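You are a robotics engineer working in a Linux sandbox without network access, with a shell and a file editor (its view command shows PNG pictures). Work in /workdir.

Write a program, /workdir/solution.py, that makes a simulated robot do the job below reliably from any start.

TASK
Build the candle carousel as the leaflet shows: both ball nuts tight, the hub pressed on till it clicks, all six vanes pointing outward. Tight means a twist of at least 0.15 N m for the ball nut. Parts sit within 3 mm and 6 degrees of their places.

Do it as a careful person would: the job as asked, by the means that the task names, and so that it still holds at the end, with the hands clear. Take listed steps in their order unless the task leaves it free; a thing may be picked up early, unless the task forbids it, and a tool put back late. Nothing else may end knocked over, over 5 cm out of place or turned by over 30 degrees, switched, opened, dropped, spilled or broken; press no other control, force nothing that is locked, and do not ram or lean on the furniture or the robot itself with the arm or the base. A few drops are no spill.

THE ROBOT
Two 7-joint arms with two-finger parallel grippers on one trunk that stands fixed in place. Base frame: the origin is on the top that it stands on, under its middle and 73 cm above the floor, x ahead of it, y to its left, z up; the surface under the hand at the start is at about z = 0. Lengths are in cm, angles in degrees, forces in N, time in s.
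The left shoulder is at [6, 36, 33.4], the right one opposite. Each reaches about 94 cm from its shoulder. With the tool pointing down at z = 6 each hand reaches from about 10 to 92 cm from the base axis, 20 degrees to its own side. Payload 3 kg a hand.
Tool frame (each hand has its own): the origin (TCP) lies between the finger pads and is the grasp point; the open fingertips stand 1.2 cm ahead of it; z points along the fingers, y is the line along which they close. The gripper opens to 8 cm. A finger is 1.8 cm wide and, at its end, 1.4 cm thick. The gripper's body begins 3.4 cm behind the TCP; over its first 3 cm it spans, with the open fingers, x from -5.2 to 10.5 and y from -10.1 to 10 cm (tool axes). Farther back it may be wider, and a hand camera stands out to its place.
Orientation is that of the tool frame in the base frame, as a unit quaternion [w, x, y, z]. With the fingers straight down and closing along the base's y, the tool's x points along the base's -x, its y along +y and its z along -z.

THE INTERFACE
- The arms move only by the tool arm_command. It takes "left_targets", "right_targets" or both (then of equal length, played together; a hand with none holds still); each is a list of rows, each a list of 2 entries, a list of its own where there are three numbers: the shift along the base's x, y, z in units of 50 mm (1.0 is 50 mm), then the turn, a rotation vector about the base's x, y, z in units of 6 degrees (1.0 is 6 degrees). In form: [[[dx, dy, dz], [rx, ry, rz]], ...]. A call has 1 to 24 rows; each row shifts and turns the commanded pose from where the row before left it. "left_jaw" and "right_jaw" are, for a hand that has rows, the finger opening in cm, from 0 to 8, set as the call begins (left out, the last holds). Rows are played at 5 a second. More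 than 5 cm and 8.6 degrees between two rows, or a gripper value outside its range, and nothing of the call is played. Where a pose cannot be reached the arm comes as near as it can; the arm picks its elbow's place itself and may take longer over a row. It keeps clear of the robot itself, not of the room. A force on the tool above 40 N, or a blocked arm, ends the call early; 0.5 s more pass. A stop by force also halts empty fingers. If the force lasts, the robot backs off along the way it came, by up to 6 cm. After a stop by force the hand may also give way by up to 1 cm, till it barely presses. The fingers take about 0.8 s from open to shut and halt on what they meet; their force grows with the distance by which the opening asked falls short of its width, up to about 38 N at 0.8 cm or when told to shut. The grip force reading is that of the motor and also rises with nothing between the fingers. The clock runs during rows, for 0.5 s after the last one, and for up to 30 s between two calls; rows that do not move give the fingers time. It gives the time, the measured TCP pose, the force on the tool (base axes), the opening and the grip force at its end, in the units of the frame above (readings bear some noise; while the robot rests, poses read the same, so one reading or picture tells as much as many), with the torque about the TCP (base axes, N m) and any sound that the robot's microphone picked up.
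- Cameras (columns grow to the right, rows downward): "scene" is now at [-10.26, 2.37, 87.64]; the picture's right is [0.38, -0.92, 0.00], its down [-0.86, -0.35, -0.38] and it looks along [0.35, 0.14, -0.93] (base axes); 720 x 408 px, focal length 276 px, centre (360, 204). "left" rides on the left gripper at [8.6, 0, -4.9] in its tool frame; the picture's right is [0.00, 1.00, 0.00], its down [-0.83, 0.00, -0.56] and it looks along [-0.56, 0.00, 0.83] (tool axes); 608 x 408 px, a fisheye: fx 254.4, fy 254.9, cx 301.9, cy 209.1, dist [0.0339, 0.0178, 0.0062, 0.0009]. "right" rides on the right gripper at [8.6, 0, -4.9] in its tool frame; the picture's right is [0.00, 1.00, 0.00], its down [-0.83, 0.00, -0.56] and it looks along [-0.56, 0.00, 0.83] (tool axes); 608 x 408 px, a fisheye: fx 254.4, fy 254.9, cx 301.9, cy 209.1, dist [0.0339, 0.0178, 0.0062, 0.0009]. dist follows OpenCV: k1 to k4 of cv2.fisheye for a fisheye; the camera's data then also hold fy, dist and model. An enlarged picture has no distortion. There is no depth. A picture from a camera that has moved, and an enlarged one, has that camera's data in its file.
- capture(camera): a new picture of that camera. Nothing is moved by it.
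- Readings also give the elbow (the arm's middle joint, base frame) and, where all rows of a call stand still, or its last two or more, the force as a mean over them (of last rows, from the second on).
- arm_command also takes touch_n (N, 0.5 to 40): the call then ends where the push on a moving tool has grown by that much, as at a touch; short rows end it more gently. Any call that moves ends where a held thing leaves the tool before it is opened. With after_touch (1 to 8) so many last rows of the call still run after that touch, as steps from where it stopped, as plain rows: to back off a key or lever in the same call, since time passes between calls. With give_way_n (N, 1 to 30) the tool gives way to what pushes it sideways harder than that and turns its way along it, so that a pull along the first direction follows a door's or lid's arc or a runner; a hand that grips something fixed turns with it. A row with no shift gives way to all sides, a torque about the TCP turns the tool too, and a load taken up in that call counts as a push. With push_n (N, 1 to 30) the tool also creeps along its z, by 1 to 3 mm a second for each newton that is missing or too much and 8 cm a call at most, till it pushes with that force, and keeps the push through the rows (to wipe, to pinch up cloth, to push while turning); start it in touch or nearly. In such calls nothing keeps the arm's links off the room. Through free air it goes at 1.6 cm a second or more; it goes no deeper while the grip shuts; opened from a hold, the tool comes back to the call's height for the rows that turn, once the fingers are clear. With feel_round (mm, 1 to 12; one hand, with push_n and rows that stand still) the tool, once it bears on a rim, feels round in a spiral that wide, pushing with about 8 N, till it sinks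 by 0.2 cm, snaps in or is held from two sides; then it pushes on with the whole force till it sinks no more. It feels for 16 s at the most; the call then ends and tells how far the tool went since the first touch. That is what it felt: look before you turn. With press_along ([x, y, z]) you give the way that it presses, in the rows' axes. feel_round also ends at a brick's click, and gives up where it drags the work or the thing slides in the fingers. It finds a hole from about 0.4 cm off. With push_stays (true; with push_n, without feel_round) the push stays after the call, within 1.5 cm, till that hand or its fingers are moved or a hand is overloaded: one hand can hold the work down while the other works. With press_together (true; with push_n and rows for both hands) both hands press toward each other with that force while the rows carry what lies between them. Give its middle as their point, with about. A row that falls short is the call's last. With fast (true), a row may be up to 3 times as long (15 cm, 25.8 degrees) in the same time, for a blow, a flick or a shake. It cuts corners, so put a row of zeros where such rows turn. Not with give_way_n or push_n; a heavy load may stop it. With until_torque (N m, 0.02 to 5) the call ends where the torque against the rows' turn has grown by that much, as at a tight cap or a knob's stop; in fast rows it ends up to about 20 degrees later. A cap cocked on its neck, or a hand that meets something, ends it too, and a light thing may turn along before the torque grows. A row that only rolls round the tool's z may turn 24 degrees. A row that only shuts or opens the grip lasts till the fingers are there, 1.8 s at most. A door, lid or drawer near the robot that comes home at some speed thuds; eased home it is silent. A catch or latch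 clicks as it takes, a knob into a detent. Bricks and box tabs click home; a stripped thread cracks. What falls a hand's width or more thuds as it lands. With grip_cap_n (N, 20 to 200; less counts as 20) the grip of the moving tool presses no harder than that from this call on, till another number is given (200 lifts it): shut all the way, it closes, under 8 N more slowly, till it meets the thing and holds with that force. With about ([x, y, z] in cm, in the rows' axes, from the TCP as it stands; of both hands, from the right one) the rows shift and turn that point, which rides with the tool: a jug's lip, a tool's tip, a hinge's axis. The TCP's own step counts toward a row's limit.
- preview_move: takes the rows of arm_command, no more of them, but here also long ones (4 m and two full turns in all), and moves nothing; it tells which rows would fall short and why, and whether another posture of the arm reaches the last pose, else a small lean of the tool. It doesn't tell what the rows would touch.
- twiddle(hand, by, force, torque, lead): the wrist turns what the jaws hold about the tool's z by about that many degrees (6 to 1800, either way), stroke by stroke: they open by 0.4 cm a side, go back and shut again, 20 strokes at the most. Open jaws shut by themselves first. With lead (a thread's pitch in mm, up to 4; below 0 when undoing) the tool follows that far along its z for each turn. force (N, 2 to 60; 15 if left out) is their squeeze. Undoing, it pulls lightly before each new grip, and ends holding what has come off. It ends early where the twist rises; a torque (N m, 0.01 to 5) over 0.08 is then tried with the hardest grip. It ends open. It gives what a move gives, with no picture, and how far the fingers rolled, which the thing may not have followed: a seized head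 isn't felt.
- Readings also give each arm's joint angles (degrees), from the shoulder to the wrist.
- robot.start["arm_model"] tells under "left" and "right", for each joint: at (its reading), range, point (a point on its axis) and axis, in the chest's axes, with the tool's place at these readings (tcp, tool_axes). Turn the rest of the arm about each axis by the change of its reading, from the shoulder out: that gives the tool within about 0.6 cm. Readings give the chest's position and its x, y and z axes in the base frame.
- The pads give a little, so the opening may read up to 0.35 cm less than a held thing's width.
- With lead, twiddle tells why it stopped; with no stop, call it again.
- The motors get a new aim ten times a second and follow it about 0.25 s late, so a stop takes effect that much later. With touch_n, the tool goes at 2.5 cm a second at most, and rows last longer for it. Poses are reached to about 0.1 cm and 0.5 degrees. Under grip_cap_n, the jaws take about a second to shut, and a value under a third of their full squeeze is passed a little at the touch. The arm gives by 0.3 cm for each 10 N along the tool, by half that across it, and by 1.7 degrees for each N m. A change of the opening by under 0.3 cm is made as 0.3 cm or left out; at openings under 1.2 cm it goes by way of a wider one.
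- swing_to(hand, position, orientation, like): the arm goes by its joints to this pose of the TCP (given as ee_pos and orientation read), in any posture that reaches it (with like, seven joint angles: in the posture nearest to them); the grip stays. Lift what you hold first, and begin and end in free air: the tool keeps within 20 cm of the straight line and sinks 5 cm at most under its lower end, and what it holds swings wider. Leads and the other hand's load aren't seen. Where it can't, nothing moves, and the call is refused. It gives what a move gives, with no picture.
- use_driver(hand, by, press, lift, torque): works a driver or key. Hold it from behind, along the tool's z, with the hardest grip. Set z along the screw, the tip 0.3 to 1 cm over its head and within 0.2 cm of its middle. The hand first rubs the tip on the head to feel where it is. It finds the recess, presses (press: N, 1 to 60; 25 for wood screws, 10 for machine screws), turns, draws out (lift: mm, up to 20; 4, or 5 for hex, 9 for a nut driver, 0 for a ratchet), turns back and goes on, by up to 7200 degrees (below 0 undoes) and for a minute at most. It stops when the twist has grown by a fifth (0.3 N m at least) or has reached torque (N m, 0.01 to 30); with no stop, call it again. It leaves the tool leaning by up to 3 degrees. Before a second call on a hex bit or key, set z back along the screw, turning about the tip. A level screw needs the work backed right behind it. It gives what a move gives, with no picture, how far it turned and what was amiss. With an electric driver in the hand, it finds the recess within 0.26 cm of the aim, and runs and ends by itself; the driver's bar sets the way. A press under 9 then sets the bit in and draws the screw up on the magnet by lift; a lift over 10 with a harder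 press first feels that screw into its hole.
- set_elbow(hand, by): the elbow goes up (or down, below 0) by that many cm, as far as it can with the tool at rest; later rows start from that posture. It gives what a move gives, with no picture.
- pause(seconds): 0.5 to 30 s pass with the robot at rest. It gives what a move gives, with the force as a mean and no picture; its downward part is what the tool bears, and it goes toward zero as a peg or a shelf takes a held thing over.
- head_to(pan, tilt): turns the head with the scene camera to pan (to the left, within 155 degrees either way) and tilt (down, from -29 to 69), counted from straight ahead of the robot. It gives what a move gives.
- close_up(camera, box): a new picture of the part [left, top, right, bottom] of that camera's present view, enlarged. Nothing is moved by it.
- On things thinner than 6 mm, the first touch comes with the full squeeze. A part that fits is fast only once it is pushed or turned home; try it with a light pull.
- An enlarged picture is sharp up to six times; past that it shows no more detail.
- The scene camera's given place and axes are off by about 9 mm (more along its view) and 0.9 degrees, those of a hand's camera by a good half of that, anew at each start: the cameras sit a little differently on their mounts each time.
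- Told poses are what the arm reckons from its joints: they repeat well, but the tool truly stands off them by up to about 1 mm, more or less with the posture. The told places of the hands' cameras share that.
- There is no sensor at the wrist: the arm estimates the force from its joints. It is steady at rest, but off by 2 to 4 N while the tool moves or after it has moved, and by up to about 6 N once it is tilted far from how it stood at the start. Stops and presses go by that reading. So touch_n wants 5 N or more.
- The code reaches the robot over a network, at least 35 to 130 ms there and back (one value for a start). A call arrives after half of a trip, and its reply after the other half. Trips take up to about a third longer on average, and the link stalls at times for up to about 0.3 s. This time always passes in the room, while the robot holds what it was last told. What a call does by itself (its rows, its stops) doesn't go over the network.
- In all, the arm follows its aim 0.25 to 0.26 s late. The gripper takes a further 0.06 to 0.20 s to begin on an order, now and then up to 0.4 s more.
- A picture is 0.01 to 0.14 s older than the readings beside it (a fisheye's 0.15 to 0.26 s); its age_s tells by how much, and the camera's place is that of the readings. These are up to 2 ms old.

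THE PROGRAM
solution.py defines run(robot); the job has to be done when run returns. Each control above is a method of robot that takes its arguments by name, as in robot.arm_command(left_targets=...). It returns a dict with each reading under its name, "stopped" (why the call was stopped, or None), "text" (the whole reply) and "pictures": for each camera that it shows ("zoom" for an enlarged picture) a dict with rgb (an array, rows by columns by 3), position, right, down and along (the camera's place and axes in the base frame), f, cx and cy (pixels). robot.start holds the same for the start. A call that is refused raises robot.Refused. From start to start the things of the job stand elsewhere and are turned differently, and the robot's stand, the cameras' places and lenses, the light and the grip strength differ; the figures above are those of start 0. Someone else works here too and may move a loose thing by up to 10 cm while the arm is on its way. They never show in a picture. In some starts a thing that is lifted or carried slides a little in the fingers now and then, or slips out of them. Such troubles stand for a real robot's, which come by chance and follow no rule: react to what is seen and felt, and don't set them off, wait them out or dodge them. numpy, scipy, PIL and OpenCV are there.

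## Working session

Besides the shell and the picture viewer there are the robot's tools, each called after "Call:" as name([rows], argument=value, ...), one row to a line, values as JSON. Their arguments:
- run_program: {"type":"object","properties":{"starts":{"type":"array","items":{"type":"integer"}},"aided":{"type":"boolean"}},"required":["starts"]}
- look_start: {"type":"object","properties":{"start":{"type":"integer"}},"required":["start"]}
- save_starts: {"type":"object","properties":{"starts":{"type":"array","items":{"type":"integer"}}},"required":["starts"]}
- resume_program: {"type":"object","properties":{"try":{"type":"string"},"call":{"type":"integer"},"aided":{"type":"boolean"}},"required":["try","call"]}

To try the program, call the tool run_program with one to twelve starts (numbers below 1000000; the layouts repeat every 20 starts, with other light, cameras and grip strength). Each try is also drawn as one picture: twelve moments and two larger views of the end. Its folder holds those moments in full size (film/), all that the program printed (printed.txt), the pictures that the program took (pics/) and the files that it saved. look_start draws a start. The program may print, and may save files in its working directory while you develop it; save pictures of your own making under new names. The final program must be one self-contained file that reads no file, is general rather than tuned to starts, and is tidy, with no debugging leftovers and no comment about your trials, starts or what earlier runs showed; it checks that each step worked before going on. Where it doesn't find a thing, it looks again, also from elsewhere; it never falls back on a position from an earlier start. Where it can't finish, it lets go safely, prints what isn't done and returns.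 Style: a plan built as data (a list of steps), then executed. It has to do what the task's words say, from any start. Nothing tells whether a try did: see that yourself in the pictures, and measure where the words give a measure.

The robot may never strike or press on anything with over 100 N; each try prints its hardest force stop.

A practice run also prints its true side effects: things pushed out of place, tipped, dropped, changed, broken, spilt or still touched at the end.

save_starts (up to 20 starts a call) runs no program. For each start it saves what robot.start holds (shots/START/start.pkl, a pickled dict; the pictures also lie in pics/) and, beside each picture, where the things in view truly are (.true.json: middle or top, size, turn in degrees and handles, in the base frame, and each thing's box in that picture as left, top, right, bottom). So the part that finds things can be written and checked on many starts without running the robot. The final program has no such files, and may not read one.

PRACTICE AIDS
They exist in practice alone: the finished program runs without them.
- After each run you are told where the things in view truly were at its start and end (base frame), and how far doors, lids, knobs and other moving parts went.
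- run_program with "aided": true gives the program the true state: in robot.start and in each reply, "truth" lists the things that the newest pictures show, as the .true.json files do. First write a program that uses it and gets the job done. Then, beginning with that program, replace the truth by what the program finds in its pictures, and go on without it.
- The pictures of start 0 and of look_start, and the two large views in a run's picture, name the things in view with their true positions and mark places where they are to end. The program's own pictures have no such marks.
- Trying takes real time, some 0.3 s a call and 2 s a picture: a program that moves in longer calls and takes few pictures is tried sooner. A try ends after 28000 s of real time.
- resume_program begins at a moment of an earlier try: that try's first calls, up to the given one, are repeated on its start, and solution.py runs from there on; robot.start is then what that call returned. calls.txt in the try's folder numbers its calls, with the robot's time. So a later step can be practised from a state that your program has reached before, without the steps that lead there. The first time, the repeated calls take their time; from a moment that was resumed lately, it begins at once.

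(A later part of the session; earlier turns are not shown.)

```bash
cd /workdir && cat src/60_work.py src/70_plan.py src/80_run.py dev/hooks.py
```

```text
# ---------------------------------------------------------------------------- choosing how to do a step

@dataclass(eq=False)
class Grasp:
    """Ways to hold a part: the pads close on the upright line through a point of its own frame,
    and the fingertips reach down to that point."""
    point: tuple
    width: float
    tilt: float = 0.0
    yaws: tuple = tuple(range(0, 360, 15))
    cost: float = 0.0
    play: float = 1.4

    @property
    def opening(self):
        return self.width + self.play

    def tool(self, yaw):
        axes = tool_axes(yaw, self.tilt)
        height = abs(axes[2]) @ (0.9, 0, 1.2)
        return pose(self.point + Z * height - 0.3 * axes[:, 2] * (X + Y), axes)


@dataclass(eq=False)
class Step:
    """Puts one part in one of its free seats, which are poses in the carrier's frame. The part goes down
    by `entry` from where it first meets its seat; `finish` names what takes it home from there.
    With `braces`, the other hand holds the carousel meanwhile, by one of these grasps on the beam.
    Parts within `corner` of an arm's base go first, while the carousel still leaves room to get at them.
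    Where no hand can do the step, or none at a `bearable` cost, `detour` is called to change that.
    A part that is taken `leaves` an empty socket."""
    text: str
    kind: Kind
    carrier: Kind
    seats: list
    entry: float
    grasps: list
    finish: str = "rest"
    over_spindle: bool = False
    braces: list = ()
    corner: float = 0.0
    detour: object = None
    bearable: float = np.inf
    leaves: Kind = None

    @property
    def approach(self):
        return SPINDLE_LEVEL - self.seats[0][2, 3] if self.over_spindle else self.entry


@dataclass(eq=False)
class Station:
    """A pose of the hand at work, with the pose above it that it comes from and the posture there."""
    tool: np.ndarray
    above: np.ndarray
    joints: np.ndarray
    cost: float


@dataclass(eq=False)
class Way:
    arm: "Arm"
    thing: Thing
    grasp: Grasp
    hold: np.ndarray
    carrier: Thing
    seat: np.ndarray
    pick: Station
    put: Station
    cost: float

    @property
    def rise(self):
        return clearing(self.thing.kind, self.grasp)


LEAST_ROOM, HOPELESS = 0.6, 6


def clearing(kind, grasp):
    """How far the hand has to rise to be well clear of the part."""
    return max(3.5, kind.top - grasp.point[2] + 1.5)


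def stations(arm, space, tools, rise, opening):
    """For each pose the best way to come straight down to it from that much higher, or None."""
    keys = [tuple(np.round(tool[:3], 2).ravel() + 0.0) for tool in tools]
    tools = np.array(list(dict(zip(keys, tools)).values()))
    gaps = np.full(len(tools), 3.0)
    for lift in np.linspace(0, rise, int(rise / 2) + 2):
        clear = np.flatnonzero(gaps > LEAST_ROOM)
        if len(clear):
            gaps[clear] = np.minimum(gaps[clear], space.hand_gaps(raised(tools[clear], lift), opening, at_work=True))
    best, clear = {}, np.flatnonzero(gaps > LEAST_ROOM)
    index, low = arm.postures(tools[clear]) if len(clear) else ([], [])
    if len(index):
        index = clear[index]
        above = raised(tools[index], rise)
        high, reached = arm.chain.solve(above, low, 20)
        limbs = np.minimum(*[space.ball_gaps(*limb_balls(arm.chain, joints)) for joints in (low, high)])
        room = np.minimum(arm.chain.room(low), arm.chain.room(high))
        costs = (np.maximum(2 - gaps[index], 0) ** 2 + 3 * np.maximum(1 - room, 0) ** 2 + abs(low[:, 4]) / 120
                 + 0.3 * np.maximum(3 - limbs, 0))
        for k in np.argsort(-costs):
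            if reached[k] and limbs[k] > 1 and room[k] > 0.2 and abs(high[k] - low[k]).max() < 25 + 3 * rise:
                best[index[k]] = Station(tools[index[k]], above[k], high[k], costs[k])
    order = {key: k for k, key in enumerate(dict.fromkeys(keys))}
    return [best.get(order[key]) for key in keys]


def seat_turns(kind):
    """The turns about its own axis that leave a part looking the same."""
    return [upright((0, 0, 0), yaw) for yaw in np.arange(0, 360, kind.repeat or 15)]


class Planner:
    def __init__(self, cell):
        self.cell, self.arm, self.shunned, self.job, self.swivelled = cell, cell.left, [], None, 0

    def free_seats(self, step):
        """Each as (the carrier, the seat in its frame). Of the nuts, the one nearer the robot's middle goes first:
        the other hand is the more cramped then, and a bare rod is the easiest thing for it to hold."""
        free = [(carrier, seat) for carrier in self.cell.all(step.carrier) for seat in step.seats
                if all(norm(thing.seat[:3, 3] - seat[:3, 3]) > 0.9 for thing in self.cell.built(step.kind))
                or carrier.kind not in KIT]
        return sorted(free, key=lambda pair: abs((pair[0].frame @ pair[1])[1, 3]))[:1] if step.braces else free

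    def ways(self, step, things, arm, grasp):
        picks, holds = [], [grasp.tool(yaw) for yaw in grasp.yaws]
        for thing in things:
            found = stations(arm, self.cell.space(arm, [thing], parked=True), [thing.footing() @ hold for hold in holds],
                             clearing(step.kind, grasp), grasp.opening)
            picks += [(thing, hold, pick) for hold, pick in zip(holds, found) if pick]
        return self.ways_from(step, arm, grasp, picks)

    def ways_from(self, step, arm, grasp, picks):
        """The ways to a free seat from each of some picks, given as (the part, the hold on it, the station)."""
        seats = [(carrier, seat @ spin) for carrier, seat in self.free_seats(step) for spin in seat_turns(step.kind)
                 if not step.braces or (carrier.frame[:3, :3] @ seat[:3, 3])[1] * arm.outward > 0]
        pairs = [(*pick, *seat) for pick in picks for seat in seats]
        if not pairs:
            return []
        puts = stations(arm, self.cell.space(arm, parked=True),
                        [carrier.frame @ seat @ hold for _, hold, _, carrier, seat in pairs],
                        step.approach + 2, grasp.width + RELEASE_PLAY)
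        return [Way(arm, thing, grasp, hold, carrier, seat, pick, put,
                    self.first_cost(arm, grasp) + pick.cost + put.cost + abs(pick.joints - put.joints).max() / 300)
                for (thing, hold, pick, carrier, seat), put in zip(pairs, puts) if put]

    def first_cost(self, arm, grasp):
        return grasp.cost + 0.4 * (arm is not self.arm)

    def setbacks(self, way):
        """How badly ways like this one have fared in this step."""
        return sum(weight for arm, joints, weight in self.shunned for station in (way.pick, way.put)
                   if arm is way.arm and abs(joints - station.joints).max() < 20)

    def merit(self, way):
        return way.cost + self.setbacks(way)

    def ranked(self, ways):
        return sorted((way for way in ways if self.setbacks(way) < HOPELESS), key=self.merit)

    def passable(self, way):
        arm, load = way.arm, boxes_of(way.thing.kind.shape.solids, inverse(way.hold))
        legs = [(self.cell.space(arm, parked=True), arm.joints, way.pick.joints, way.grasp.opening, []),
                (self.cell.space(arm, [way.thing], parked=True), way.pick.joints, way.put.joints, way.grasp.width, load)]
        for leg in legs:
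            if not arm.finds_way(*leg):
                self.shunned.append((arm, leg[2], HOPELESS))
                return False
        return True

    def brace(self, step, way):
        """How the other hand can hold the carousel, clear of the room that the working hand turns in: (grasp, station)."""
        helper, beam = self.cell.other(way.arm), self.cell.all(BEAM)[0]
        swept = place(pose(way.arm.tool[:3, 3] + Z * 2.8), column((0, 0), 11, 14))
        space = self.cell.space(helper, [beam], extra=[swept])
        options = [(grasp, station) for grasp in step.braces for station in stations(
            helper, space, [beam.frame @ grasp.tool(yaw) for yaw in grasp.yaws], BRACE_RISE, grasp.opening) if station]
        options.sort(key=lambda pair: pair[0].cost + pair[1].cost + abs(pair[1].joints[2]) / 100)
        for grasp, station in options[:12:3]:
            if helper.finds_way(self.cell.space(helper), helper.joints, station.joints, grasp.opening, []):
                return grasp, station
        raise Failed("the other hand can't get hold of the carousel")

    def station_at(self, thing, grasp):
        """The roomiest way to take hold of a thing that stays where it is: (arm, station)."""
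        options = [(arm, station) for arm in self.cell.arms for station in stations(
            arm, self.cell.space(arm, [thing], parked=True), [thing.frame @ grasp.tool(yaw) for yaw in grasp.yaws],
            BRACE_RISE, grasp.opening) if station]
        if not options:
            raise Failed(f"no hand can get at the {thing.kind.name}")
        return min(options, key=lambda pair: self.first_cost(pair[0], grasp) + pair[1].cost)

    def spare_place(self, way):
        """A free spot on the table at which the hand can lay its part down: (the part's pose, the station)."""
        arm, cloud = way.arm, way.thing.kind.shape.cloud
        space = self.cell.space(arm)
        taken = cKDTree(space.points[:, :2])
        spots = [upright((x, y, 0), yaw) for x in range(22, 48, 3) for y in range(-30, 46, 3) for yaw in range(0, 360, 30)]
        spots = [spot for spot in spots if taken.query(place(spot, cloud[::5])[:, :2])[0].min() > 3.5]
        spots.sort(key=lambda spot: norm((spot @ way.hold - arm.tool)[:3] * (8, 8, 8, 1)).sum())
        found = stations(arm, space, [spot @ way.hold for spot in spots[:150]], way.rise, way.grasp.opening)
        if not any(found):
            raise Failed(f"there is no room to lay the {way.thing.kind.name} down")
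        return min(((spot, station) for spot, station in zip(spots, found) if station), key=lambda pair: pair[1].cost)

    def choose(self, step):
        """The roomiest way to take a loose part to a free seat, or None."""
        def from_base(thing):
            return min(norm((thing.position - arm.chain.shoulder)[:2]) for arm in self.cell.arms)

        loose = sorted(self.cell.loose(step.kind), key=from_base)
        groups = [[thing] for thing in loose if from_base(thing) < step.corner] + [loose]
        return next(filter(None, (self.choose_among(step, things) for things in groups)), None)

    def choose_among(self, step, things):
        untried = sorted(itertools.product(self.cell.arms, step.grasps), key=lambda pair: self.first_cost(*pair))
        ways = []
        for _ in range(8):
            ways = self.ranked(ways)
            while untried and (not ways or self.merit(ways[0]) > self.first_cost(*untried[0]) + 0.5):
                ways = self.ranked(ways + self.ways(step, things, *untried.pop(0)))
            if ways and self.passable(ways[0]):
                self.arm = ways[0].arm
                return ways[0]
        return None

    def choose_anew(self, step, way):
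        """A way on from here for a part as it now sits in the fingers, or None."""
        arm = way.arm
        ways = self.ways_from(step, arm, way.grasp, [(way.thing, inverse(arm.grip), Station(arm.tool, arm.tool, arm.joints, 0))])
        return next(filter(self.passable, self.ranked(ways)[:5]), None)


RELEASE_PLAY, BRACE_RISE = 0.8, 4.5


# ---------------------------------------------------------------------------- the plan

def seats(places, yaw=0.0):
    return [upright(at, yaw) for at in places]


CUP_DEPTH, PIN_DEPTH = 0.8, 1.45
SPINDLE_LEVEL = FOOT_TOP - PIN_DEPTH + SPINDLE_TOP
BEAM_LEVEL = FOOT_TOP + PILLAR.top
NUT_LEVEL = BEAM_LEVEL + BEAM.top
HUB_BORE = 1.25
RODS = (-ROD_OFFSET, ROD_OFFSET)

SET_TEALIGHT = Step(
    "set a tealight in its recess", TEALIGHT, FOOT, seats((x, y, FOOT_TOP - CUP_DEPTH) for x, y in CUPS), CUP_DEPTH,
    [Grasp((0, 0, 1.05), 3.8, tilt, cost=abs(tilt) / 20) for tilt in (0, -15, 15, -30, -45)])
SET_TURNTABLE = Step(
    "stand the turntable's pin in the foot", TURNTABLE, FOOT, seats([(0, 0, FOOT_TOP - PIN_DEPTH)], 90), PIN_DEPTH,
    [Grasp((0, 0, 15.1), 0.6, play=2.4)])
SET_TREE = Step(
    "stand a tree in the turntable", TREE, TURNTABLE,
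    seats((x, 0, DISC_TOP - TREE_PEG) for x in (-TREE_OFFSET, TREE_OFFSET)), TREE_PEG,
    [Grasp((0, 0, z), 2.5, tilt, cost=cost) for z, tilt, cost in ((1.25, -55, 0), (1.3, -57.5, 0.1), (1.4, -60, 0.2))],
    detour=spin_turntable, bearable=2.0)
SET_PILLAR = Step(
    "slide a pillar over a rod", PILLAR, FOOT, seats((x, 0, FOOT_TOP) for x in RODS), ROD_TOP - FOOT_TOP,
    [Grasp((0, 0, 9.2), 2.58, tilt, cost=abs(tilt) / 15) for tilt in (0, -15, 15, -30)])
SET_BEAM = Step(
    "lay the beam over the spindle and the rods", BEAM, FOOT, seats([(0, 0, BEAM_LEVEL)]), ROD_TOP - BEAM_LEVEL,
    [Grasp((side * x, 0, 0.25), 2.8, tilt, (yaw + 90 - 90 * side,), cost + abs(tilt) / 15)
     for x, yaw, cost in ((4.2, 0, 0), (3.4, 0, 0.2), (5.0, 0, 0.2), (6.6, 180, 0.5), (8.0, 180, 0.8))
     for side in (1, -1) for tilt in (0, -20)],
    over_spindle=True)
SCREW_NUT = Step(
    "screw a ball nut tight", NUT, FOOT, seats((x, 0, NUT_LEVEL) for x in RODS), ROD_TOP - NUT_LEVEL,
    [Grasp((0, 0, 0.45), 2.4)], "screw",
    braces=[Grasp((side * 8.2, 0, -0.3), 2.74, tilt, (90 + 90 * side,), abs(tilt - 35) / 30, 1.7)
            for side in (1, -1) for tilt in (25, 35, 45, 55)]
    + [Grasp((side * ROD_OFFSET, 0, 1.2), 0.55, tilt, tuple(90 + 90 * side + np.arange(-60, 61, 15)), 0.5, 1.7)
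       for side in (1, -1) for tilt in (25, 35, 45, 55)],
    corner=21, detour=swivel_carousel, bearable=0.7)
PRESS_HUB = Step(
    "press the hub on the spindle", HUB, TURNTABLE, seats([(0, 0, SPINDLE_TOP - HUB_BORE)]), HUB_BORE,
    [Grasp((0, 0, 0.3), 5.7, tilt, cost=abs(tilt) / 10) for tilt in (0, -15, 15)], "press")
SHUNT_VANE = Step(
    "move a vane to a handier slot of its rack", VANE, RACK_SLOT, [np.eye(4)], VANE_TAB,
    [Grasp((1.0, 0, VANE_TAB + 0.25), 0.78, tilt, (180,), abs(tilt + 48) / 20, 1.2) for tilt in (-48, -54, -42)])
SET_VANE = Step(
    "plug a vane into the hub", VANE, HUB,
    [upright(heading(yaw) * SLOT_OFFSET + Z * (HUB_TOP - VANE_TAB), yaw) for yaw in np.arange(0, 360, 60.0)], VANE_TAB,
    [Grasp((1.2, 0, VANE_TAB + 0.25), 0.78, tilt, (yaw,), abs(tilt) / 20 + yaw / 90, 1.2)
     for yaw, tilts in ((0, (0, -15, 15, -25, -36)), (180, (0, 15, -15, 22))) for tilt in tilts],
    corner=21, detour=shunt_vane, leaves=RACK_SLOT)

PLAN = ([SET_TEALIGHT] * 4 + [SET_TURNTABLE] + [SET_TREE] * 2 + [SET_PILLAR] * 2 + [SET_BEAM] + [SCREW_NUT] * 2
        + [PRESS_HUB] + [SET_VANE] * 6)


def put_away(planner):
    """Leaves nothing in the fingers and takes both hands out of the way."""
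    job = planner.job
    moves = [job.give_up] if job else []
    moves += [move for arm in planner.cell.arms for move in (arm.withdraw, arm.park)]
    for move in moves:
        try:
            move()
        except (Failed, planner.cell.robot.Refused) as failure:
            print(failure)


def run(robot):
    cell = Cell(robot)
    planner = Planner(cell)
    try:
        cell.take_stock()
        work_through(planner, PLAN)
    except (Failed, robot.Refused) as failure:
        print(f"stopped: {failure}")
    put_away(planner)
    left = undone(cell, PLAN)
    for step in dict.fromkeys(left):
        print(f"not done: {step.text} ({left.count(step)} to go)")
    if not left:
        print("the carousel is built")

# ======== development hooks
import pickle, time, traceback, base64, zlib
np.set_printoptions(precision=2,suppress=True,linewidth=170)
LAST=[None]
WATCH=('nut','hub')
LOGF=open('log.txt','w'); NCALL=[0]; NVIEW=[0]; T0=time.time()
def say(*a): print(*[round(float(x),2) if isinstance(x,(float,np.floating)) else x for x in a],file=LOGF,flush=True)
def dump(d):
    with open('shots.pkl','ab') as f: pickle.dump(d,f)
def keep(view,tag,**kw):
    d=dict(view.__dict__); d['cache']={}; d['load']=[]; d['rgb']=cv2.imencode('.png',view.rgb)[1]
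    dump(dict(tag=tag,view=d,**kw))
STD=('left_','right_','t:','chest','head pan','left joints','right joints')
def extra(r): return [l[:170] for l in r['text'].split('\n') if l and not l.startswith(STD)]
def st(a,tag=''):
    r=a.cell.reading; h=a.side
    say(tag,'t',r['t'],a.tool[:3,3],'F',a.force,'T',r[h+'_wrist_torque'],'gap',a.gap,r[h+'_grip_force'],extra(r))
class Proxy:
    def __init__(s,r): s.r=r; s.start=r.start; s.Refused=r.Refused
    def __getattr__(s,name):
        f=getattr(s.r,name)
        def g(**k):
            try: r=f(**k)
            except s.Refused as e: say('  REFUSED',name,str(e)[:200],np.round(k.get('like',[])),LAST[0] and LAST[0].get(k.get('hand','left')+'_joint angles')); raise
            NCALL[0]+=1
            if 'left_joint angles' in r: LAST[0]=r
            h=k.get('hand') or ('left' if 'left_targets' in k else 'right' if 'right_targets' in k else None)
            if r.get('truth'):
                with open('truth.pkl','ab') as tf: pickle.dump((NCALL[0],r['truth']),tf)
            if name=='preview_move':
                if 'fall short' in r['text']: say('  #%d preview'%NCALL[0],r['text'][:300])
            elif h:
                o={a:b for a,b in k.items() if a not in('hand','left_targets','right_targets','position','orientation','like')}
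                say('  #%d'%NCALL[0],name[:5],h[0],len(k.get(h+'_targets',[])),o or '','t',r['t'],np.array(r[h+'_ee_pos']),'F',np.array(r[h+'_wrist_force']).round(1),'g',r[h+'_finger_gap'],(r['stopped'] or '')[8:80],[l for l in extra(r) if l.startswith('heard') or 'short' in l] or '',('T %.2f'%r[h+'_wrist_torque'][2]) if 'until_torque' in k or len(k.get(h+'_targets',[]))==12 else '')
            return r
        return g
_look=Arm.look
def look(s,points=None):
    v=_look(s,points); v.id=NVIEW[0]; NVIEW[0]+=1; keep(v,'v',side=s.side,tool=s.tool,gap=s.gap,call=NCALL[0]); return v
Arm.look=look
_fit=fit; QUIET=[True]; FITS=[]
def fit(views,shape,frame,freedom,others=()):
    s=_fit(views,shape,frame,freedom,others)
    if not QUIET[0]:
        name=[k.name for k in (*KIT,LEAFLET,RACK_SLOT) if k.shape is shape]; name=name[0] if name else '?'
        say('  fit',name,[v.id for v in views],'m',s.match,s.frame[:3,3],'d',s.frame[:3,3]-frame[:3,3],turn_vector(s.frame[:3,:3]@frame[:3,:3].T).round(1),'lean',lean_of(s.frame))
        with open('fits.pkl','ab') as f: pickle.dump(dict(name=name,ids=[v.id for v in views],start=frame,frame=s.frame,match=s.match,freedom=dict(freedom.__dict__),others=[(o.kind.name,o.frame) for o in [*others,*views[0].load]],parts=[([k.name for k in KIT if k.shape is sh][0],fr) for sh,fr in getattr(shape,'parts',[])]),f)
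    return s
_find=Survey.find
def find(s,*a,**k):
    q=QUIET[0]; QUIET[0]=True; r=_find(s,*a,**k); QUIET[0]=q
    say('  found',[(t.kind.name,*t.position.round(1).tolist(),round(yaw_of(t.frame)),round(lean_of(t.frame))) for t in r]); return r
Survey.find=find
_choose=Planner.choose
def choose(s,*a,**k):
    t=time.process_time(); w=_choose(s,*a,**k)
    if not w: say('WAY none',time.process_time()-t); return w
    ty=lambda T: round(np.degrees(np.arctan2(-T[0,1],T[1,1])))
    say('WAY',w.thing.kind.name,w.thing.position,w.arm.side,'tilt',w.grasp.tilt,'yaws',ty(w.pick.tool),ty(w.put.tool),'cost',w.cost,w.pick.cost,w.put.cost,w.pick.joints.round(),w.put.joints.round(),'cpu',time.process_time()-t); return w
Planner.choose=choose
_recover=Job.recover; NREC=[0]
def recover(s,f):
    say('TROUBLE',f); NREC[0]+=1; save_state(s.cell,'r%d'%NREC[0]); return _recover(s,f)
Job.recover=recover
def save_state(cell,tag):
    s={k:v for k,v in cell.robot.start.items() if k!='pictures'}
    s['pictures']={a.side:{**a.lens,'rgb':a.lens['rgb'].shape} for a in cell.arms}
    d=dict(start=s,ncall=NCALL[0],reading={k:v for k,v in cell.reading.items() if k not in('pictures','arm_model')},
        things=[(t.kind.name,t.frame,cell.things.index(t.carrier) if t.carrier else None) for t in cell.things],seats=[t.seat for t in cell.things],stands=cell.stands,
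        arms=[(a.mounting,cell.things.index(a.held) if a.held in cell.things else None,a.grip) for a in cell.arms])
    pickle.dump(d,open(f'state_{tag}.pkl','wb')); say('STATE',tag,'call',NCALL[0],'real',round(time.time()-T0))
def restore(robot,d):
    s=d['start']
    for p in s['pictures'].values():
        if isinstance(p['rgb'],tuple): p['rgb']=np.zeros(p['rgb'],np.uint8)
    robot.start=s; cell=Cell(robot); cell.reading=d['reading']; NCALL[0]=d['ncall']
    K={k.name:k for k in (*KIT,LEAFLET,RACK_SLOT)}
    cell.things=[Thing(K[n],f) for n,f,c in d['things']]
    for t,(n,f,c) in zip(cell.things,d['things']): t.carrier=None if c is None else cell.things[c]
    cell.stands=d['stands']; cell.floor=0.0
    for k,t in enumerate(cell.things):
        if 'seats' in d: t.seat=d['seats'][k]
        elif t.carrier:
            rel=inverse(t.carrier.frame)@t.frame; st=[s for s in PLAN if s.kind is t.kind][0]
            s0=min(st.seats,key=lambda s:norm(s[:3,3]-rel[:3,3])); t.seat=s0 if t.kind is VANE else upright(s0[:3,3],yaw_of(rel))
    for a,(m,h,g) in zip(cell.arms,d['arms']): a.mounting=m; a.held=None if h is None else cell.things[h]; a.grip=g; a.held_gap=a.gap
    return cell
_undone=undone; DONE=[None]
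def undone(cell,plan):
    r=_undone(cell,plan); k=len(plan)-len(r)
    if k!=DONE[0] and cell.things: DONE[0]=k; save_state(cell,k)
    return r
_stock=Cell.take_stock
def take_stock(cell):
    if 'STATE' not in globals(): _stock(cell)
    QUIET[0]=False
Cell.take_stock=take_stock
_print=print
def print(*a,**k):
    if not k: say('SAID',*a)
    _print(*a,**k)
_run=run; _Cell=Cell
def run(robot):
    global Cell,PLAN
    robot=Proxy(robot)
    if 'STATE' in globals():
        cell=restore(robot,pickle.loads(zlib.decompress(base64.b64decode(STATE)))); Cell=lambda r: cell
        if 'tweak' in globals(): tweak(cell)
    PLAN=PLAN[:UPTO]
    try: _run(robot)
    except Exception: say(traceback.format_exc()); raise
    say('END cpu',time.process_time())
UPTO=19
```

```bash
cd /workdir && cat src/20_vision.py src/25_find.py src/27_cal.py src/30_kin.py
```

```text
# ---------------------------------------------------------------------------- pictures

def camera_axes(picture):
    return Rotation.from_matrix(np.column_stack([picture["right"], picture["down"], picture["along"]])).as_matrix()


class View:
    """A picture with its camera. The camera's pose is the told one, put right by its mounting error."""

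    def __init__(self, picture, told, mounting, blinds=()):
        self.told, self.camera = told, told @ mounting
        self.focal = np.array([picture["f"], picture.get("fy", picture["f"])])
        self.dist = picture.get("dist")
        self.centre = np.array([picture["cx"], picture["cy"]]) - 0.5
        self.rgb = picture["rgb"]
        self.size = np.array(self.rgb.shape[1::-1])
        self.blinds, self.load = blinds, []
        self.cache = {}

    @property
    def eye(self):
        return self.camera[:3, 3]

    def project(self, points):
        local = (points - self.eye) @ self.camera[:3, :3]
        if self.dist is None:
            return local[..., :2] / np.maximum(local[..., 2:], 1e-3) * self.focal + self.centre
        off_axis = norm(local[..., :2]) + 1e-9
        angle = np.arctan2(off_axis, local[..., 2])
        bent = angle * np.polyval([*self.dist[::-1], 1], angle ** 2)
        return local[..., :2] * (bent / off_axis)[..., None] * self.focal + self.centre

    def shows(self, points, border=3):
        """Which points lie in the picture and are not behind the hand."""
        pixels = self.project(points)
        seen = ((pixels > border) & (pixels < self.size - 1 - border)).all(-1)
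        if self.dist is not None:
            seen &= norm(pixels - self.centre) < 0.46 * self.size[0]
        for middle, half in self.blinds:
            start = place(inverse(middle), self.eye)
            way = place(inverse(middle), points) - start + 1e-9
            near, far = (-half - 0.1 - start) / way, (half + 0.1 - start) / way
            enter, leave = np.minimum(near, far).max(-1), np.maximum(near, far).min(-1)
            seen &= ~((enter < leave) & (enter < 1) & (leave > 0))
        return seen

    def pixels_per_cm(self, point):
        toward = unit(point - self.eye)
        sideways = unit(np.cross(toward, self.camera[:3, 1]))
        return norm(self.project(point + 0.1 * sideways) - self.project(point)) * 10

    def sample(self, image, pixels):
        flat = pixels.reshape(-1, 2).astype(np.float32)
        padded = np.zeros((-(-len(flat) // 1000) * 1000, 2), np.float32)
        padded[:len(flat)] = flat
        values = cv2.remap(image, padded.reshape(-1, 1000, 2), None, cv2.INTER_LINEAR,
                           borderMode=cv2.BORDER_REPLICATE)
        return values.reshape(-1, *image.shape[2:])[:len(flat)].reshape(*pixels.shape[:-1], *image.shape[2:])

    def tones(self, blur):
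        """Brightness and two colour differences, weighted so that colour edges stand out from shadows."""
        if blur not in self.cache:
            mix = np.array([[0.33, 0.34, 0.33], [1.2, -1.2, 0], [0.6, 0.6, -1.2]], np.float32)
            self.cache = {blur: cv2.GaussianBlur(self.rgb.astype(np.float32) @ mix.T, (0, 0), blur)}
        return self.cache[blur]


def outline(view, shape, frame, others=()):
    """The edges of a shape that show in the view, as points and directions in the shape's frame."""
    rows = shape.edges
    toward = place(inverse(frame), view.eye) - rows[:, :3]
    one, other = (np.sum(rows[:, k:k + 3] * toward, 1) > 0 for k in (6, 9))
    chosen = (one != other) | (one & (rows[:, 12] > 0))
    points, tangents, toward = rows[chosen, :3], rows[chosen, 3:6], toward[chosen]
    world = place(frame, points)
    steps = np.minimum(np.r_[0.2:3:0.2, 3:28:0.5], norm(toward)[:, None])
    rays = points[:, None] + unit(toward)[:, None] * steps[..., None]
    hidden = shape.holds(rays).any(1) | (world[:, 2] < -0.5) | ~view.shows(world)
    for thing in [*others, *view.load]:
        hidden |= thing.kind.shape.holds(place(inverse(thing.frame) @ frame, rays)).any(1)
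    return points[~hidden], tangents[~hidden]


def edge_normals(view, points, tangents):
    pixels = view.project(points)
    along = unit(view.project(points + 0.01 * tangents) - pixels)
    return pixels, along, along[..., ::-1] * (1, -1)


def contrast(step, level):
    """How clearly a step between two tones is an edge, from 0 to 1."""
    strength = norm(step) / (1.5 + 0.03 * level)
    return strength ** 2 / (strength ** 2 + 1.5)


def nearest_edges(view, points, tangents, reach):
    """Where the picture has an edge across each point, within reach pixels; its normal and weight."""
    pixels, along, normals = edge_normals(view, points, tangents)
    steps = np.arange(-reach - 1, reach + 1.01, 0.5)
    strip = pixels[:, None] + steps[:, None] * normals[:, None]
    tones = np.mean([view.sample(view.tones(0.8), strip + k * along[:, None]) for k in (-1.5, 0, 1.5)], 0)
    change, steps = tones[:, 2:] - tones[:, :-2], steps[1:-1]
    slope = norm(change)
    peaks = (slope[:, 1:-1] >= slope[:, 2:]) & (slope[:, 1:-1] >= slope[:, :-2])
    merit = peaks * slope[:, 1:-1] * np.exp(-(steps[1:-1] / reach) ** 2)
    rows, best = np.arange(len(points)), merit.argmax(1) + 1
    before, at, after = (slope[rows, best + k] for k in (-1, 0, 1))
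    offset = steps[best] + np.clip(0.25 * (before - after) / np.minimum(before - 2 * at + after, -1e-6), -0.5, 0.5)
    weights = contrast(change[rows, best], tones[rows, best + 1, 0]) * (merit.max(1) > 0)
    return pixels + offset[:, None] * normals, normals, weights


def edge_score(view, points, tangents, blur):
    """How well the picture's edges follow each of many sets of points, from 0 to 1."""
    pixels, along, normals = edge_normals(view, points, tangents)
    tones = view.tones(blur)
    a, b, c, d = (view.sample(tones, pixels + blur * way) for way in (normals, -normals, along, -along))
    across, lengthwise = norm(a - b) ** 2, norm(c - d) ** 2
    return (contrast((a - b) / 2, a[..., 0]) * np.maximum(across - lengthwise, 0) / (across + lengthwise + 1e-6)).mean(-1)


@dataclass
class Freedom:
    """How a pose may differ from the one expected: shifts and turns about a pivot, with their likely sizes."""
    pivot: np.ndarray
    spread: np.ndarray
    search: np.ndarray

    def apply(self, change, frame):
        return self.pivot @ pose(change[:3], turn(change[3:])) @ inverse(self.pivot) @ frame


def resting(frame, search, swing=0.0, lift=0.1, lean=0.2):
    """The freedom of a thing that stands about there. The lean may be given about its x and y apart."""
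    return Freedom(upright(frame[:3, 3], yaw_of(frame)), np.r_[search, search, lift, lean * np.ones(2), swing],
                   np.array([search, search, lift * (lift > 0.3), 0, 0, swing]))


@dataclass
class Sighting:
    frame: np.ndarray
    match: float

    def sure(self, thing):
        """The pose, if the pictures bear it out."""
        if self.match < 0.3:
            raise Failed(f"the {thing.kind.name} is not where it was")
        return self.frame


def coarse_search(view, shape, frame, freedom, others):
    """The change of pose, out of a grid within the freedom's search range, that best meets the edges."""
    points, tangents = outline(view, shape, frame, others)
    if len(points) < 12:
        return np.zeros(6)
    every = -(-len(points) // 140)
    local = inverse(freedom.pivot) @ frame
    points, tangents = place(local, points[::every]), tangents[::every] @ local[:3, :3].T
    scale = view.pixels_per_cm(place(freedom.pivot, points.mean(0)))
    lever = np.r_[1, 1, 1, [np.radians(norm(np.cross(axis, points)).mean()) for axis in (X, Y, Z)]]
    spans = freedom.search * lever * scale
    step = 1.5
    while np.prod(2 * np.ceil(spans / step) + 1) > 2500:
        step *= 1.15
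    centres = [np.zeros(6)]
    while True:
        ticks = [np.arange(-n, n + 1) * step / scale / arm for n, arm in zip(np.ceil(spans / step), lever)]
        changes = np.vstack([centre + np.array(list(itertools.product(*ticks))) for centre in centres])
        axes = freedom.pivot[:3, :3] @ turn(changes[:, 3:])
        moved = points @ axes.transpose(0, 2, 1) + place(freedom.pivot, changes[:, :3])[:, None]
        scores = edge_score(view, moved, tangents @ axes.transpose(0, 2, 1), round(max(1.0, 0.6 * step) * 2) / 2)
        scores -= 0.02 * np.sum((changes / np.maximum(freedom.search, 1e-6)) ** 2, 1)
        if step <= 1.5:
            return changes[scores.argmax()]
        centres = changes[np.argsort(-scores)[:6]]
        spans, step = np.minimum(spans, step / 2), step / 2


def fit(views, shape, frame, freedom, others=()):
    """The pose near the expected one in which the shape's edges meet those of the pictures."""
    values = np.r_[coarse_search(views[0], shape, frame, freedom, others), 0.0]
    match = 0.0
    for reach in (5, 4, 3, 2.5, 2):
        now, found = freedom.apply(values[:6], frame), []
        for view in views:
            points, tangents = outline(view, shape, now, others)
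            if len(points) >= 12:
                found.append((view, points, *nearest_edges(view, place(now, points), tangents @ now[:3, :3].T, reach)))
        if not found:
            return Sighting(frame, 0.0)
        middle = found[0][1].mean(0)

        def misses(trial):
            """The last value lets the thing look a little larger or smaller than it is known to be."""
            moved = freedom.apply(trial[:6], frame)
            return np.concatenate([
                np.sum((view.project(place(moved, points + (points - middle) * trial[6] / 100)) - pixels) * normals, 1)
                for view, points, pixels, normals, _ in found])

        weights = np.concatenate([item[-1] for item in found])
        values = settle(misses, values, weights, np.r_[freedom.spread, SIZE_DOUBT], reach / 4)
        match = np.mean(weights * (abs(misses(values)) < 1.2))
    return Sighting(freedom.apply(values[:6], frame), match)


SIZE_DOUBT = 0.3


def plainest(sightings):
    """The first of the sightings that is about as good as the best."""
    sightings = list(sightings)
    return next(one for one in sightings if one.match > max(other.match for other in sightings) - 0.06)


def settle(misses, values, weights, spread, tolerance):
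    """Robust least squares for values that are expected near zero; those with no spread stay zero."""
    values, free = values.copy(), np.flatnonzero(spread)
    miss = misses(values)
    slopes = np.column_stack([(misses(values + 1e-3 * np.eye(len(values))[k]) - miss) / 1e-3 for k in free])
    step = np.zeros(len(free))
    for _ in range(6):
        trust = weights / (1 + ((miss + slopes @ step) / tolerance) ** 2) * 25 / len(miss) / 0.4 ** 2
        stiffness = slopes.T @ (slopes * trust[:, None]) + np.diag(spread[free] ** -2.0)
        step = -np.linalg.solve(stiffness, slopes.T @ (trust * miss) + values[free] / spread[free] ** 2)
    values[free] += step
    return values



# ---------------------------------------------------------------------------- finding things

GRAIN = 0.25
TABLE = np.stack(np.meshgrid(np.arange(0, 70, GRAIN), np.arange(-54, 64, GRAIN), [0.0], indexing="ij"), -1)[:, :, 0]

# Each colour, relative to the table's grey: its hue, the hue's tolerance, its least and its most strength.
COLOURS = {"brown": (47, 9, 0.36, 2), "pale": (66, 14, 0.2, 0.4), "tan": (59, 7, 0.42, 2), "red": (0, 25, 0.22, 9),
           "green": (130, 35, 0.25, 9), "paper": (50, 40, 0.05, 9)}


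def rise(value, low, high):
    return np.clip((value - low) / (high - low), 0, 1)


def tints(view):
    """Log brightness, and the logs of red over green and green over blue."""
    logs = np.log(cv2.GaussianBlur(view.rgb.astype(np.float32), (0, 0), 0.7) + 8)
    return logs @ np.array([[1 / 3, 1 / 3, 1 / 3], [1, -1, 0], [0, 1, -1]], np.float32).T


def table_grey(view):
    spots = TABLE[50:200:4, 70:400:4].reshape(-1, 3)
    pixels = view.project(spots[view.shows(spots)])
    return np.median(view.sample(tints(view), pixels)[view.sample(view.rgb, pixels).max(1) < 235], 0)[1:]


def likeness(view, colour):
    """How much each pixel is of that colour, from 0 to 1. White counts by how it outshines its surroundings."""
    tint = tints(view)
    a, b = np.moveaxis(tint[..., 1:] - view.grey, -1, 0).astype(np.float32)
    strength = np.hypot(a, b)
    if colour == "white":
        surroundings = cv2.medianBlur((tint[..., 0] * 40).astype(np.uint8), 101) / np.float32(40)
        headroom = np.clip(0.8 * (np.log(np.float32(263)) - surroundings), 0.1, 0.3)
        return rise((tint[..., 0] - surroundings) / headroom, 0.17, 1) * rise(strength, 0.26, 0.16)
    hue, tolerance, least, most = COLOURS[colour]
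    off_hue = abs(wrap(np.degrees(np.arctan2(b, a)) - hue))
    return (rise(strength, 0.6 * least, 1.1 * least) * rise(strength, 1.2 * most, 0.95 * most)
            * rise(off_hue, 1.6 * tolerance, 0.8 * tolerance))


def usable(view, screens):
    """The pixels of a wide view that show the table's things: not the rim, a screen or a glaring patch."""
    mask = np.zeros(view.rgb.shape[:2], np.uint8)
    cv2.circle(mask, tuple(int(v) for v in view.centre), int(0.46 * view.size[0]), 1, -1)
    for middle, half in [*view.blinds, *screens]:
        ticks = [np.linspace(-size, size, 2 + int(size / 2)) for size in half + 0.2]
        grid = view.project(place(middle, np.stack(np.meshgrid(*ticks, indexing="ij"), -1))).astype(np.int32)
        for i, j, k in np.ndindex(*np.subtract(grid.shape[:3], 1)):
            corners = grid[i:i + 2, j:j + 2, k:k + 2].reshape(-1, 2)
            if abs(corners - view.centre).max() < view.size[0]:
                cv2.fillConvexPoly(mask, cv2.convexHull(corners), 0)
    mask[[0, -1]] = 0
    return mask * rise(cv2.medianBlur(view.rgb[..., 1].copy(), 101).astype(np.float32), 250, 190)


class Survey:
    """Wide views of the table, laid flat over each other."""

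    def __init__(self, views, screens):
        self.views, self.maps = views, {}
        self.masks = [usable(view, screens) for view in views]
        for view in views:
            view.grey = table_grey(view)

    def weight(self, view, mask, spots):
        toward = view.eye - spots
        return view.sample(mask, view.project(spots)) * (toward[..., 2] / norm(toward) ** 2 * 40) ** 2

    def best_views(self, point, count=3):
        weights = [self.weight(view, mask, point[None])[0] for view, mask in zip(self.views, self.masks)]
        return [self.views[k] for k in np.argsort(weights)[::-1][:count] if weights[k] > 0.2 * max(weights)]

    def flat(self, colour, height):
        """How much the table's grid, raised to that height, shows that colour."""
        if colour not in self.maps:
            self.maps[colour] = [likeness(view, colour) for view in self.views]
        spots, total, weight = TABLE + Z * height, 0, 0.01
        for view, mask, image in zip(self.views, self.masks, self.maps[colour]):
            share = self.weight(view, mask, spots)
            total, weight = total + share * view.sample(image, view.project(spots)), weight + share
        return (total / weight).astype(np.float32)

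    def candidates(self, kind, stance, count):
        """Poses at which the table shows a patch like the part in that stance, the likeliest first."""
        flat = np.mean([self.flat(kind.colour, height) for height in stance.faces], 0)
        scores = [cv2.filter2D(flat, -1, footprint(kind.shape, upright((0, 0, 0), yaw) @ stance.frame),
                               borderType=cv2.BORDER_CONSTANT) for yaw in stance.yaws]
        best, which = np.max(scores, 0), np.argmax(scores, 0)
        peaks = np.argwhere((best == cv2.dilate(best, np.ones((11, 11)))) & (best > 0.12))
        peaks = sorted(map(tuple, peaks), key=lambda peak: -best[peak])[:count]
        return [(best[peak], upright(TABLE[peak], stance.yaws[which[peak]]) @ stance.frame) for peak in peaks]

    def rated(self, kind, count, known):
        """What may be things of a kind, apart from the known ones, as (merit, thing); the likeliest first."""
        rated = []
        for stance in kind.stances:
            for score, frame in self.candidates(kind, stance, count + 5):
                views = self.best_views(place(frame, kind.shape.cloud.mean(0)))
                if views and not any(overlap(Thing(kind, frame), thing) for thing in known):
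                    swing = 5 if len(stance.yaws) > 1 else kind.repeat / 2
                    sighting = fit(views, kind.shape, frame, resting(frame, 0.6, swing, stance.lift, stance.lean), known)
                    rated.append((score * sighting.match, Thing(kind, sighting.frame)))
        return sorted(rated, key=lambda item: -item[0])

    def find(self, kind, count, known, least=0.45):
        """Up to so many things of a kind, apart from the known ones, that show at least that share of their usual merit."""
        found = []
        for merit, thing in self.rated(kind, count, known):
            if merit > least * kind.merit and len(found) < count and not any(overlap(thing, other) for other in found):
                found.append(thing)
        return found

    def stands(self, apart_from):
        """Points on the tops of the low wooden racks and holders."""
        patches = cv2.morphologyEx((self.flat("tan", STAND_HEIGHT) > 0.55).astype(np.uint8), cv2.MORPH_OPEN, np.ones((3, 3)))
        points = TABLE[::2, ::2][patches[::2, ::2] > 0] + Z * STAND_HEIGHT
        for thing in apart_from:
            points = points[cKDTree(thing.cloud()[:, :2]).query(points[:, :2])[0] > 0.6]
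        return points


STAND_HEIGHT = 1.4


def footprint(shape, frame):
    """A filter for the table's grid: the mean within a shape seen from above, less that in a ring round it."""
    reach = int(norm(place(frame, shape.cloud)[:, :2]).max() / GRAIN) + 6
    inside = np.zeros((2 * reach + 1, 2 * reach + 1), np.uint8)
    for solid in shape.solids:
        cells = place(frame @ solid.frame, solid.surface(1.0))[:, 1::-1] / GRAIN + reach
        cv2.fillConvexPoly(inside, cv2.convexHull(np.round(cells).astype(np.int32)), 1)
    depth, distance = (cv2.distanceTransform(mask, cv2.DIST_L2, 3) for mask in (inside, 1 - inside))
    within, ring = (depth > 1.2) & (depth < 10), (distance > 0.5) & (distance < 3.5)
    return (within / within.sum() - ring / ring.sum()).astype(np.float32)


def overlap(one, other):
    """Whether the middle of one thing lies in the other, as seen from above."""
    def covers(a, b):
        return norm(a.cloud()[:, :2] - b.cloud()[:, :2].mean(0)).min() < 0.8
    return covers(one, other) or covers(other, one)


def mounting_error(views, foot):
    """How a hand camera sits off its told place, and the foot's pose, from views of the foot all round."""
    for search, lift, lean in ((2.0, 1.0, 0.6), (0.3, 0.3, 0.3)):
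        seen = []
        for view in views:
            sighting = fit([view], FOOT.shape, foot, resting(foot, search, 2 * search, lift, lean))
            if sighting.match > 0.3:
                points = outline(view, FOOT.shape, sighting.frame)[0]
                seen.append((view, points, view.project(place(sighting.frame, points))))
        if len(seen) < 3:
            raise Failed("the foot did not show clearly enough to check the camera")
        freedom = resting(foot, 2.0, 5.0, 0.15, 0.1)

        def misses(values):
            frame = freedom.apply(values[6:], foot)
            for view in views:
                view.camera = view.told @ pose(values[:3], turn(values[3:6]))
            return np.concatenate([(view.project(place(frame, points)) - pixels).ravel() for view, points, pixels in seen])

        values = np.zeros(12)
        for tolerance in (50, 10, 3):
            values = settle(misses, values, 1.0, np.r_[0.5, 0.5, 1, 0.6, 0.6, 0.6, freedom.spread], tolerance)
        misses(values)
        foot = freedom.apply(values[6:], foot)
    return pose(values[:3], turn(values[3:6])), foot

# ---------------------------------------------------------------------------- kinematics

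class Chain:
    """The joints of one arm. All methods work on many postures at once."""

    def __init__(self, model, chest):
        self.at = np.array(model["at"], float)
        self.low, self.high = np.array(model["range"], float).T
        self.points = place(chest, model["point"])
        self.axes = unit(np.array(model["axis"]) @ chest[:3, :3].T)
        self.tool = chest @ pose(model["tcp"], Rotation.from_matrix(np.array(model["tool_axes"]).T).as_matrix())
        self.shoulder = self.points[0]
        self.outward = np.sign(self.shoulder[1])

    def forward(self, joints):
        """The tool's poses, and a point on each joint's axis with that axis."""
        joints = np.atleast_2d(joints)
        axes, origin = np.tile(np.eye(3), (len(joints), 1, 1)), np.zeros((len(joints), 3))
        points, directions = [], []
        for point, axis, angle in zip(self.points, self.axes, (joints - self.at).T):
            points.append(axes @ point + origin)
            directions.append(axes @ axis)
            axes = axes @ turn(angle[:, None] * axis)
            origin = points[-1] - axes @ point
        tools = np.tile(np.eye(4), (len(joints), 1, 1))
        tools[:, :3, :3] = axes @ self.tool[:3, :3]
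        tools[:, :3, 3] = axes @ self.tool[:3, 3] + origin
        return tools, np.stack(points, 1), np.stack(directions, 1)

    def solve(self, tools, seeds, rounds=40):
        """Postures near the seeds that reach the poses, kept off the joints' ends; and which do reach."""
        joints = np.array(np.broadcast_to(seeds, (len(tools), 7)), float)
        for done in range(rounds + 1):
            now, points, axes = self.forward(joints)
            miss = np.concatenate([
                (tools[:, :3, 3] - now[:, :3, 3]) / 30,
                np.radians(turn_vector(tools[:, :3, :3] @ now[:, :3, :3].transpose(0, 2, 1)))], 1)
            if done == rounds:
                return joints, norm(miss) < 0.004
            rates = np.concatenate([np.cross(axes, now[:, None, :3, 3] - points) / 30, axes], 2)
            back = rates @ np.linalg.inv(rates.transpose(0, 2, 1) @ rates + 1e-4 * np.eye(6))
            ease = 0.3 * (np.clip(joints, self.low + JOINT_EASE, self.high - JOINT_EASE) - joints)
            ease = ease * (done < rounds - 4)
            ease -= np.einsum("nij,nkj,nk->ni", back, rates, ease)
            step = np.degrees(np.einsum("nij,nj->ni", back, miss)) + ease
            step *= np.minimum(1, 20 / (abs(step).max(1, keepdims=True) + 1e-9))
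            joints = np.clip(joints + step, self.low + 1, self.high - 1)

    def room(self, joints):
        """How far the postures are from the joints' ends, as a share of the ease wanted."""
        return (np.minimum(joints - self.low, self.high - joints) / JOINT_EASE).min(-1)


JOINT_EASE = np.array([15, 15, 15, 10, 15, 12, 15], float)
```

```bash
cd /workdir && ls; ls tries | tail -20; cat tools/b.sh; cat tools/sub.py; cat tools/l.sh; cat /tmp/p13.py
```

```text
__pycache__
backup
dev
log.txt
pics
runs
shots
solution.py
src
start0
tools
#!/bin/bash
# usage: b.sh experiment.py [run state]
cd /workdir; cat src/*.py dev/hooks.py $1 > solution.py
if [ -n "$2" ]; then python3 - "$2" "$3" <<'PY'
import sys,glob,base64,zlib,pickle
f=glob.glob(f'/workdir/runs/{sys.argv[1]}*/state_{sys.argv[2]}.pkl')[0]; b=open(f,'rb').read()
open('/workdir/solution.py','a').write(f"\nSTATE={base64.b64encode(zlib.compress(b))!r}\n"); print(f,'call',pickle.loads(b)['ncall'])
PY
fi
python3 -m py_compile solution.py; date
def sub(path, old, new):
    path=path if path.startswith('/') else '/workdir/'+path
    s=open(path).read()
    assert s.count(old)==1, (path, s.count(old), old)
    open(path,'w').write(s.replace(old,new))
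def cut(path, first, after, new):
    """replace from `first` up to (not including) `after`"""
    path=path if path.startswith('/') else '/workdir/'+path
    s=open(path).read(); a=s.index(first); b=s.index(after,a) if after else len(s)
    open(path,'w').write(s[:a]+new+s[b:])
#!/bin/bash
# brief log: l.sh run [pattern]
cat /workdir/runs/$1*/log.txt | grep -v '^    ' | grep -v -e ' swing ' -e '^  File' | sed 's/  */ /g; s/\[ /[/g; s/arm_c //; s/00000000[0-9]*//g; s/99999999[0-9]*/9/g' | cut -c1-${2:-170}
import re,glob,sys
for d in sorted(glob.glob('/workdir/runs/%s_start*'%sys.argv[1])):
    T=open(d+'/log.txt').read(); out=[]
    for blk in re.split(r'\nSTATE \d+ ',T):
        if 'until_torque' not in blk: continue
        L=blk.split('\n'); h=re.search(r'arm_c (.) \d+ \{.until',blk)[1]
        k0=[k for k,l in enumerate(L) if "touch_n': 5" in l][-1]; closed=False; tot=0; seq=[]; stalls=0; z0=None
        for l in L[k0:]:
            m=re.match(r'\s+#(\d+) arm_c ([lr]) (\d+) (.*?)t ([\d.]+) \[(.*?)\].* g ([\d.]+)(.*)',l)
            if not m or m[2]!=h: continue
            if z0 is None: z0=float(m[6].split()[2])
            if '_jaw' in m[4]: closed="jaw': 0.0" in m[4]; continue
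            if not closed: continue
            n=int(m[3]); r=re.search(r'in row (\d+)',m[8])
            if 'until' in m[4]:
                st=6 if stalls else 12
                g=(int(r[1])-1.5)*st if r else (n-(n<24))*st
                if n>1: stalls=stalls+1 if r and g<40 else max(stalls-1,0); seq.append(r[1] if r else '-')
                tot+=g
            elif not seq: tot+=(n-1)*23.5
        z=re.findall(r'fit ball nut .*? m [\d.]+ \[(.*?)\]',blk)[-2].split()[2]
        out.append('%s z0 %.2f turns %.2f z %s %s'%(h,z0,tot/360,z,','.join(seq)))
    print(d[-2:],' | '.join(out))ls: cannot access 'tries': No such file or directory
```

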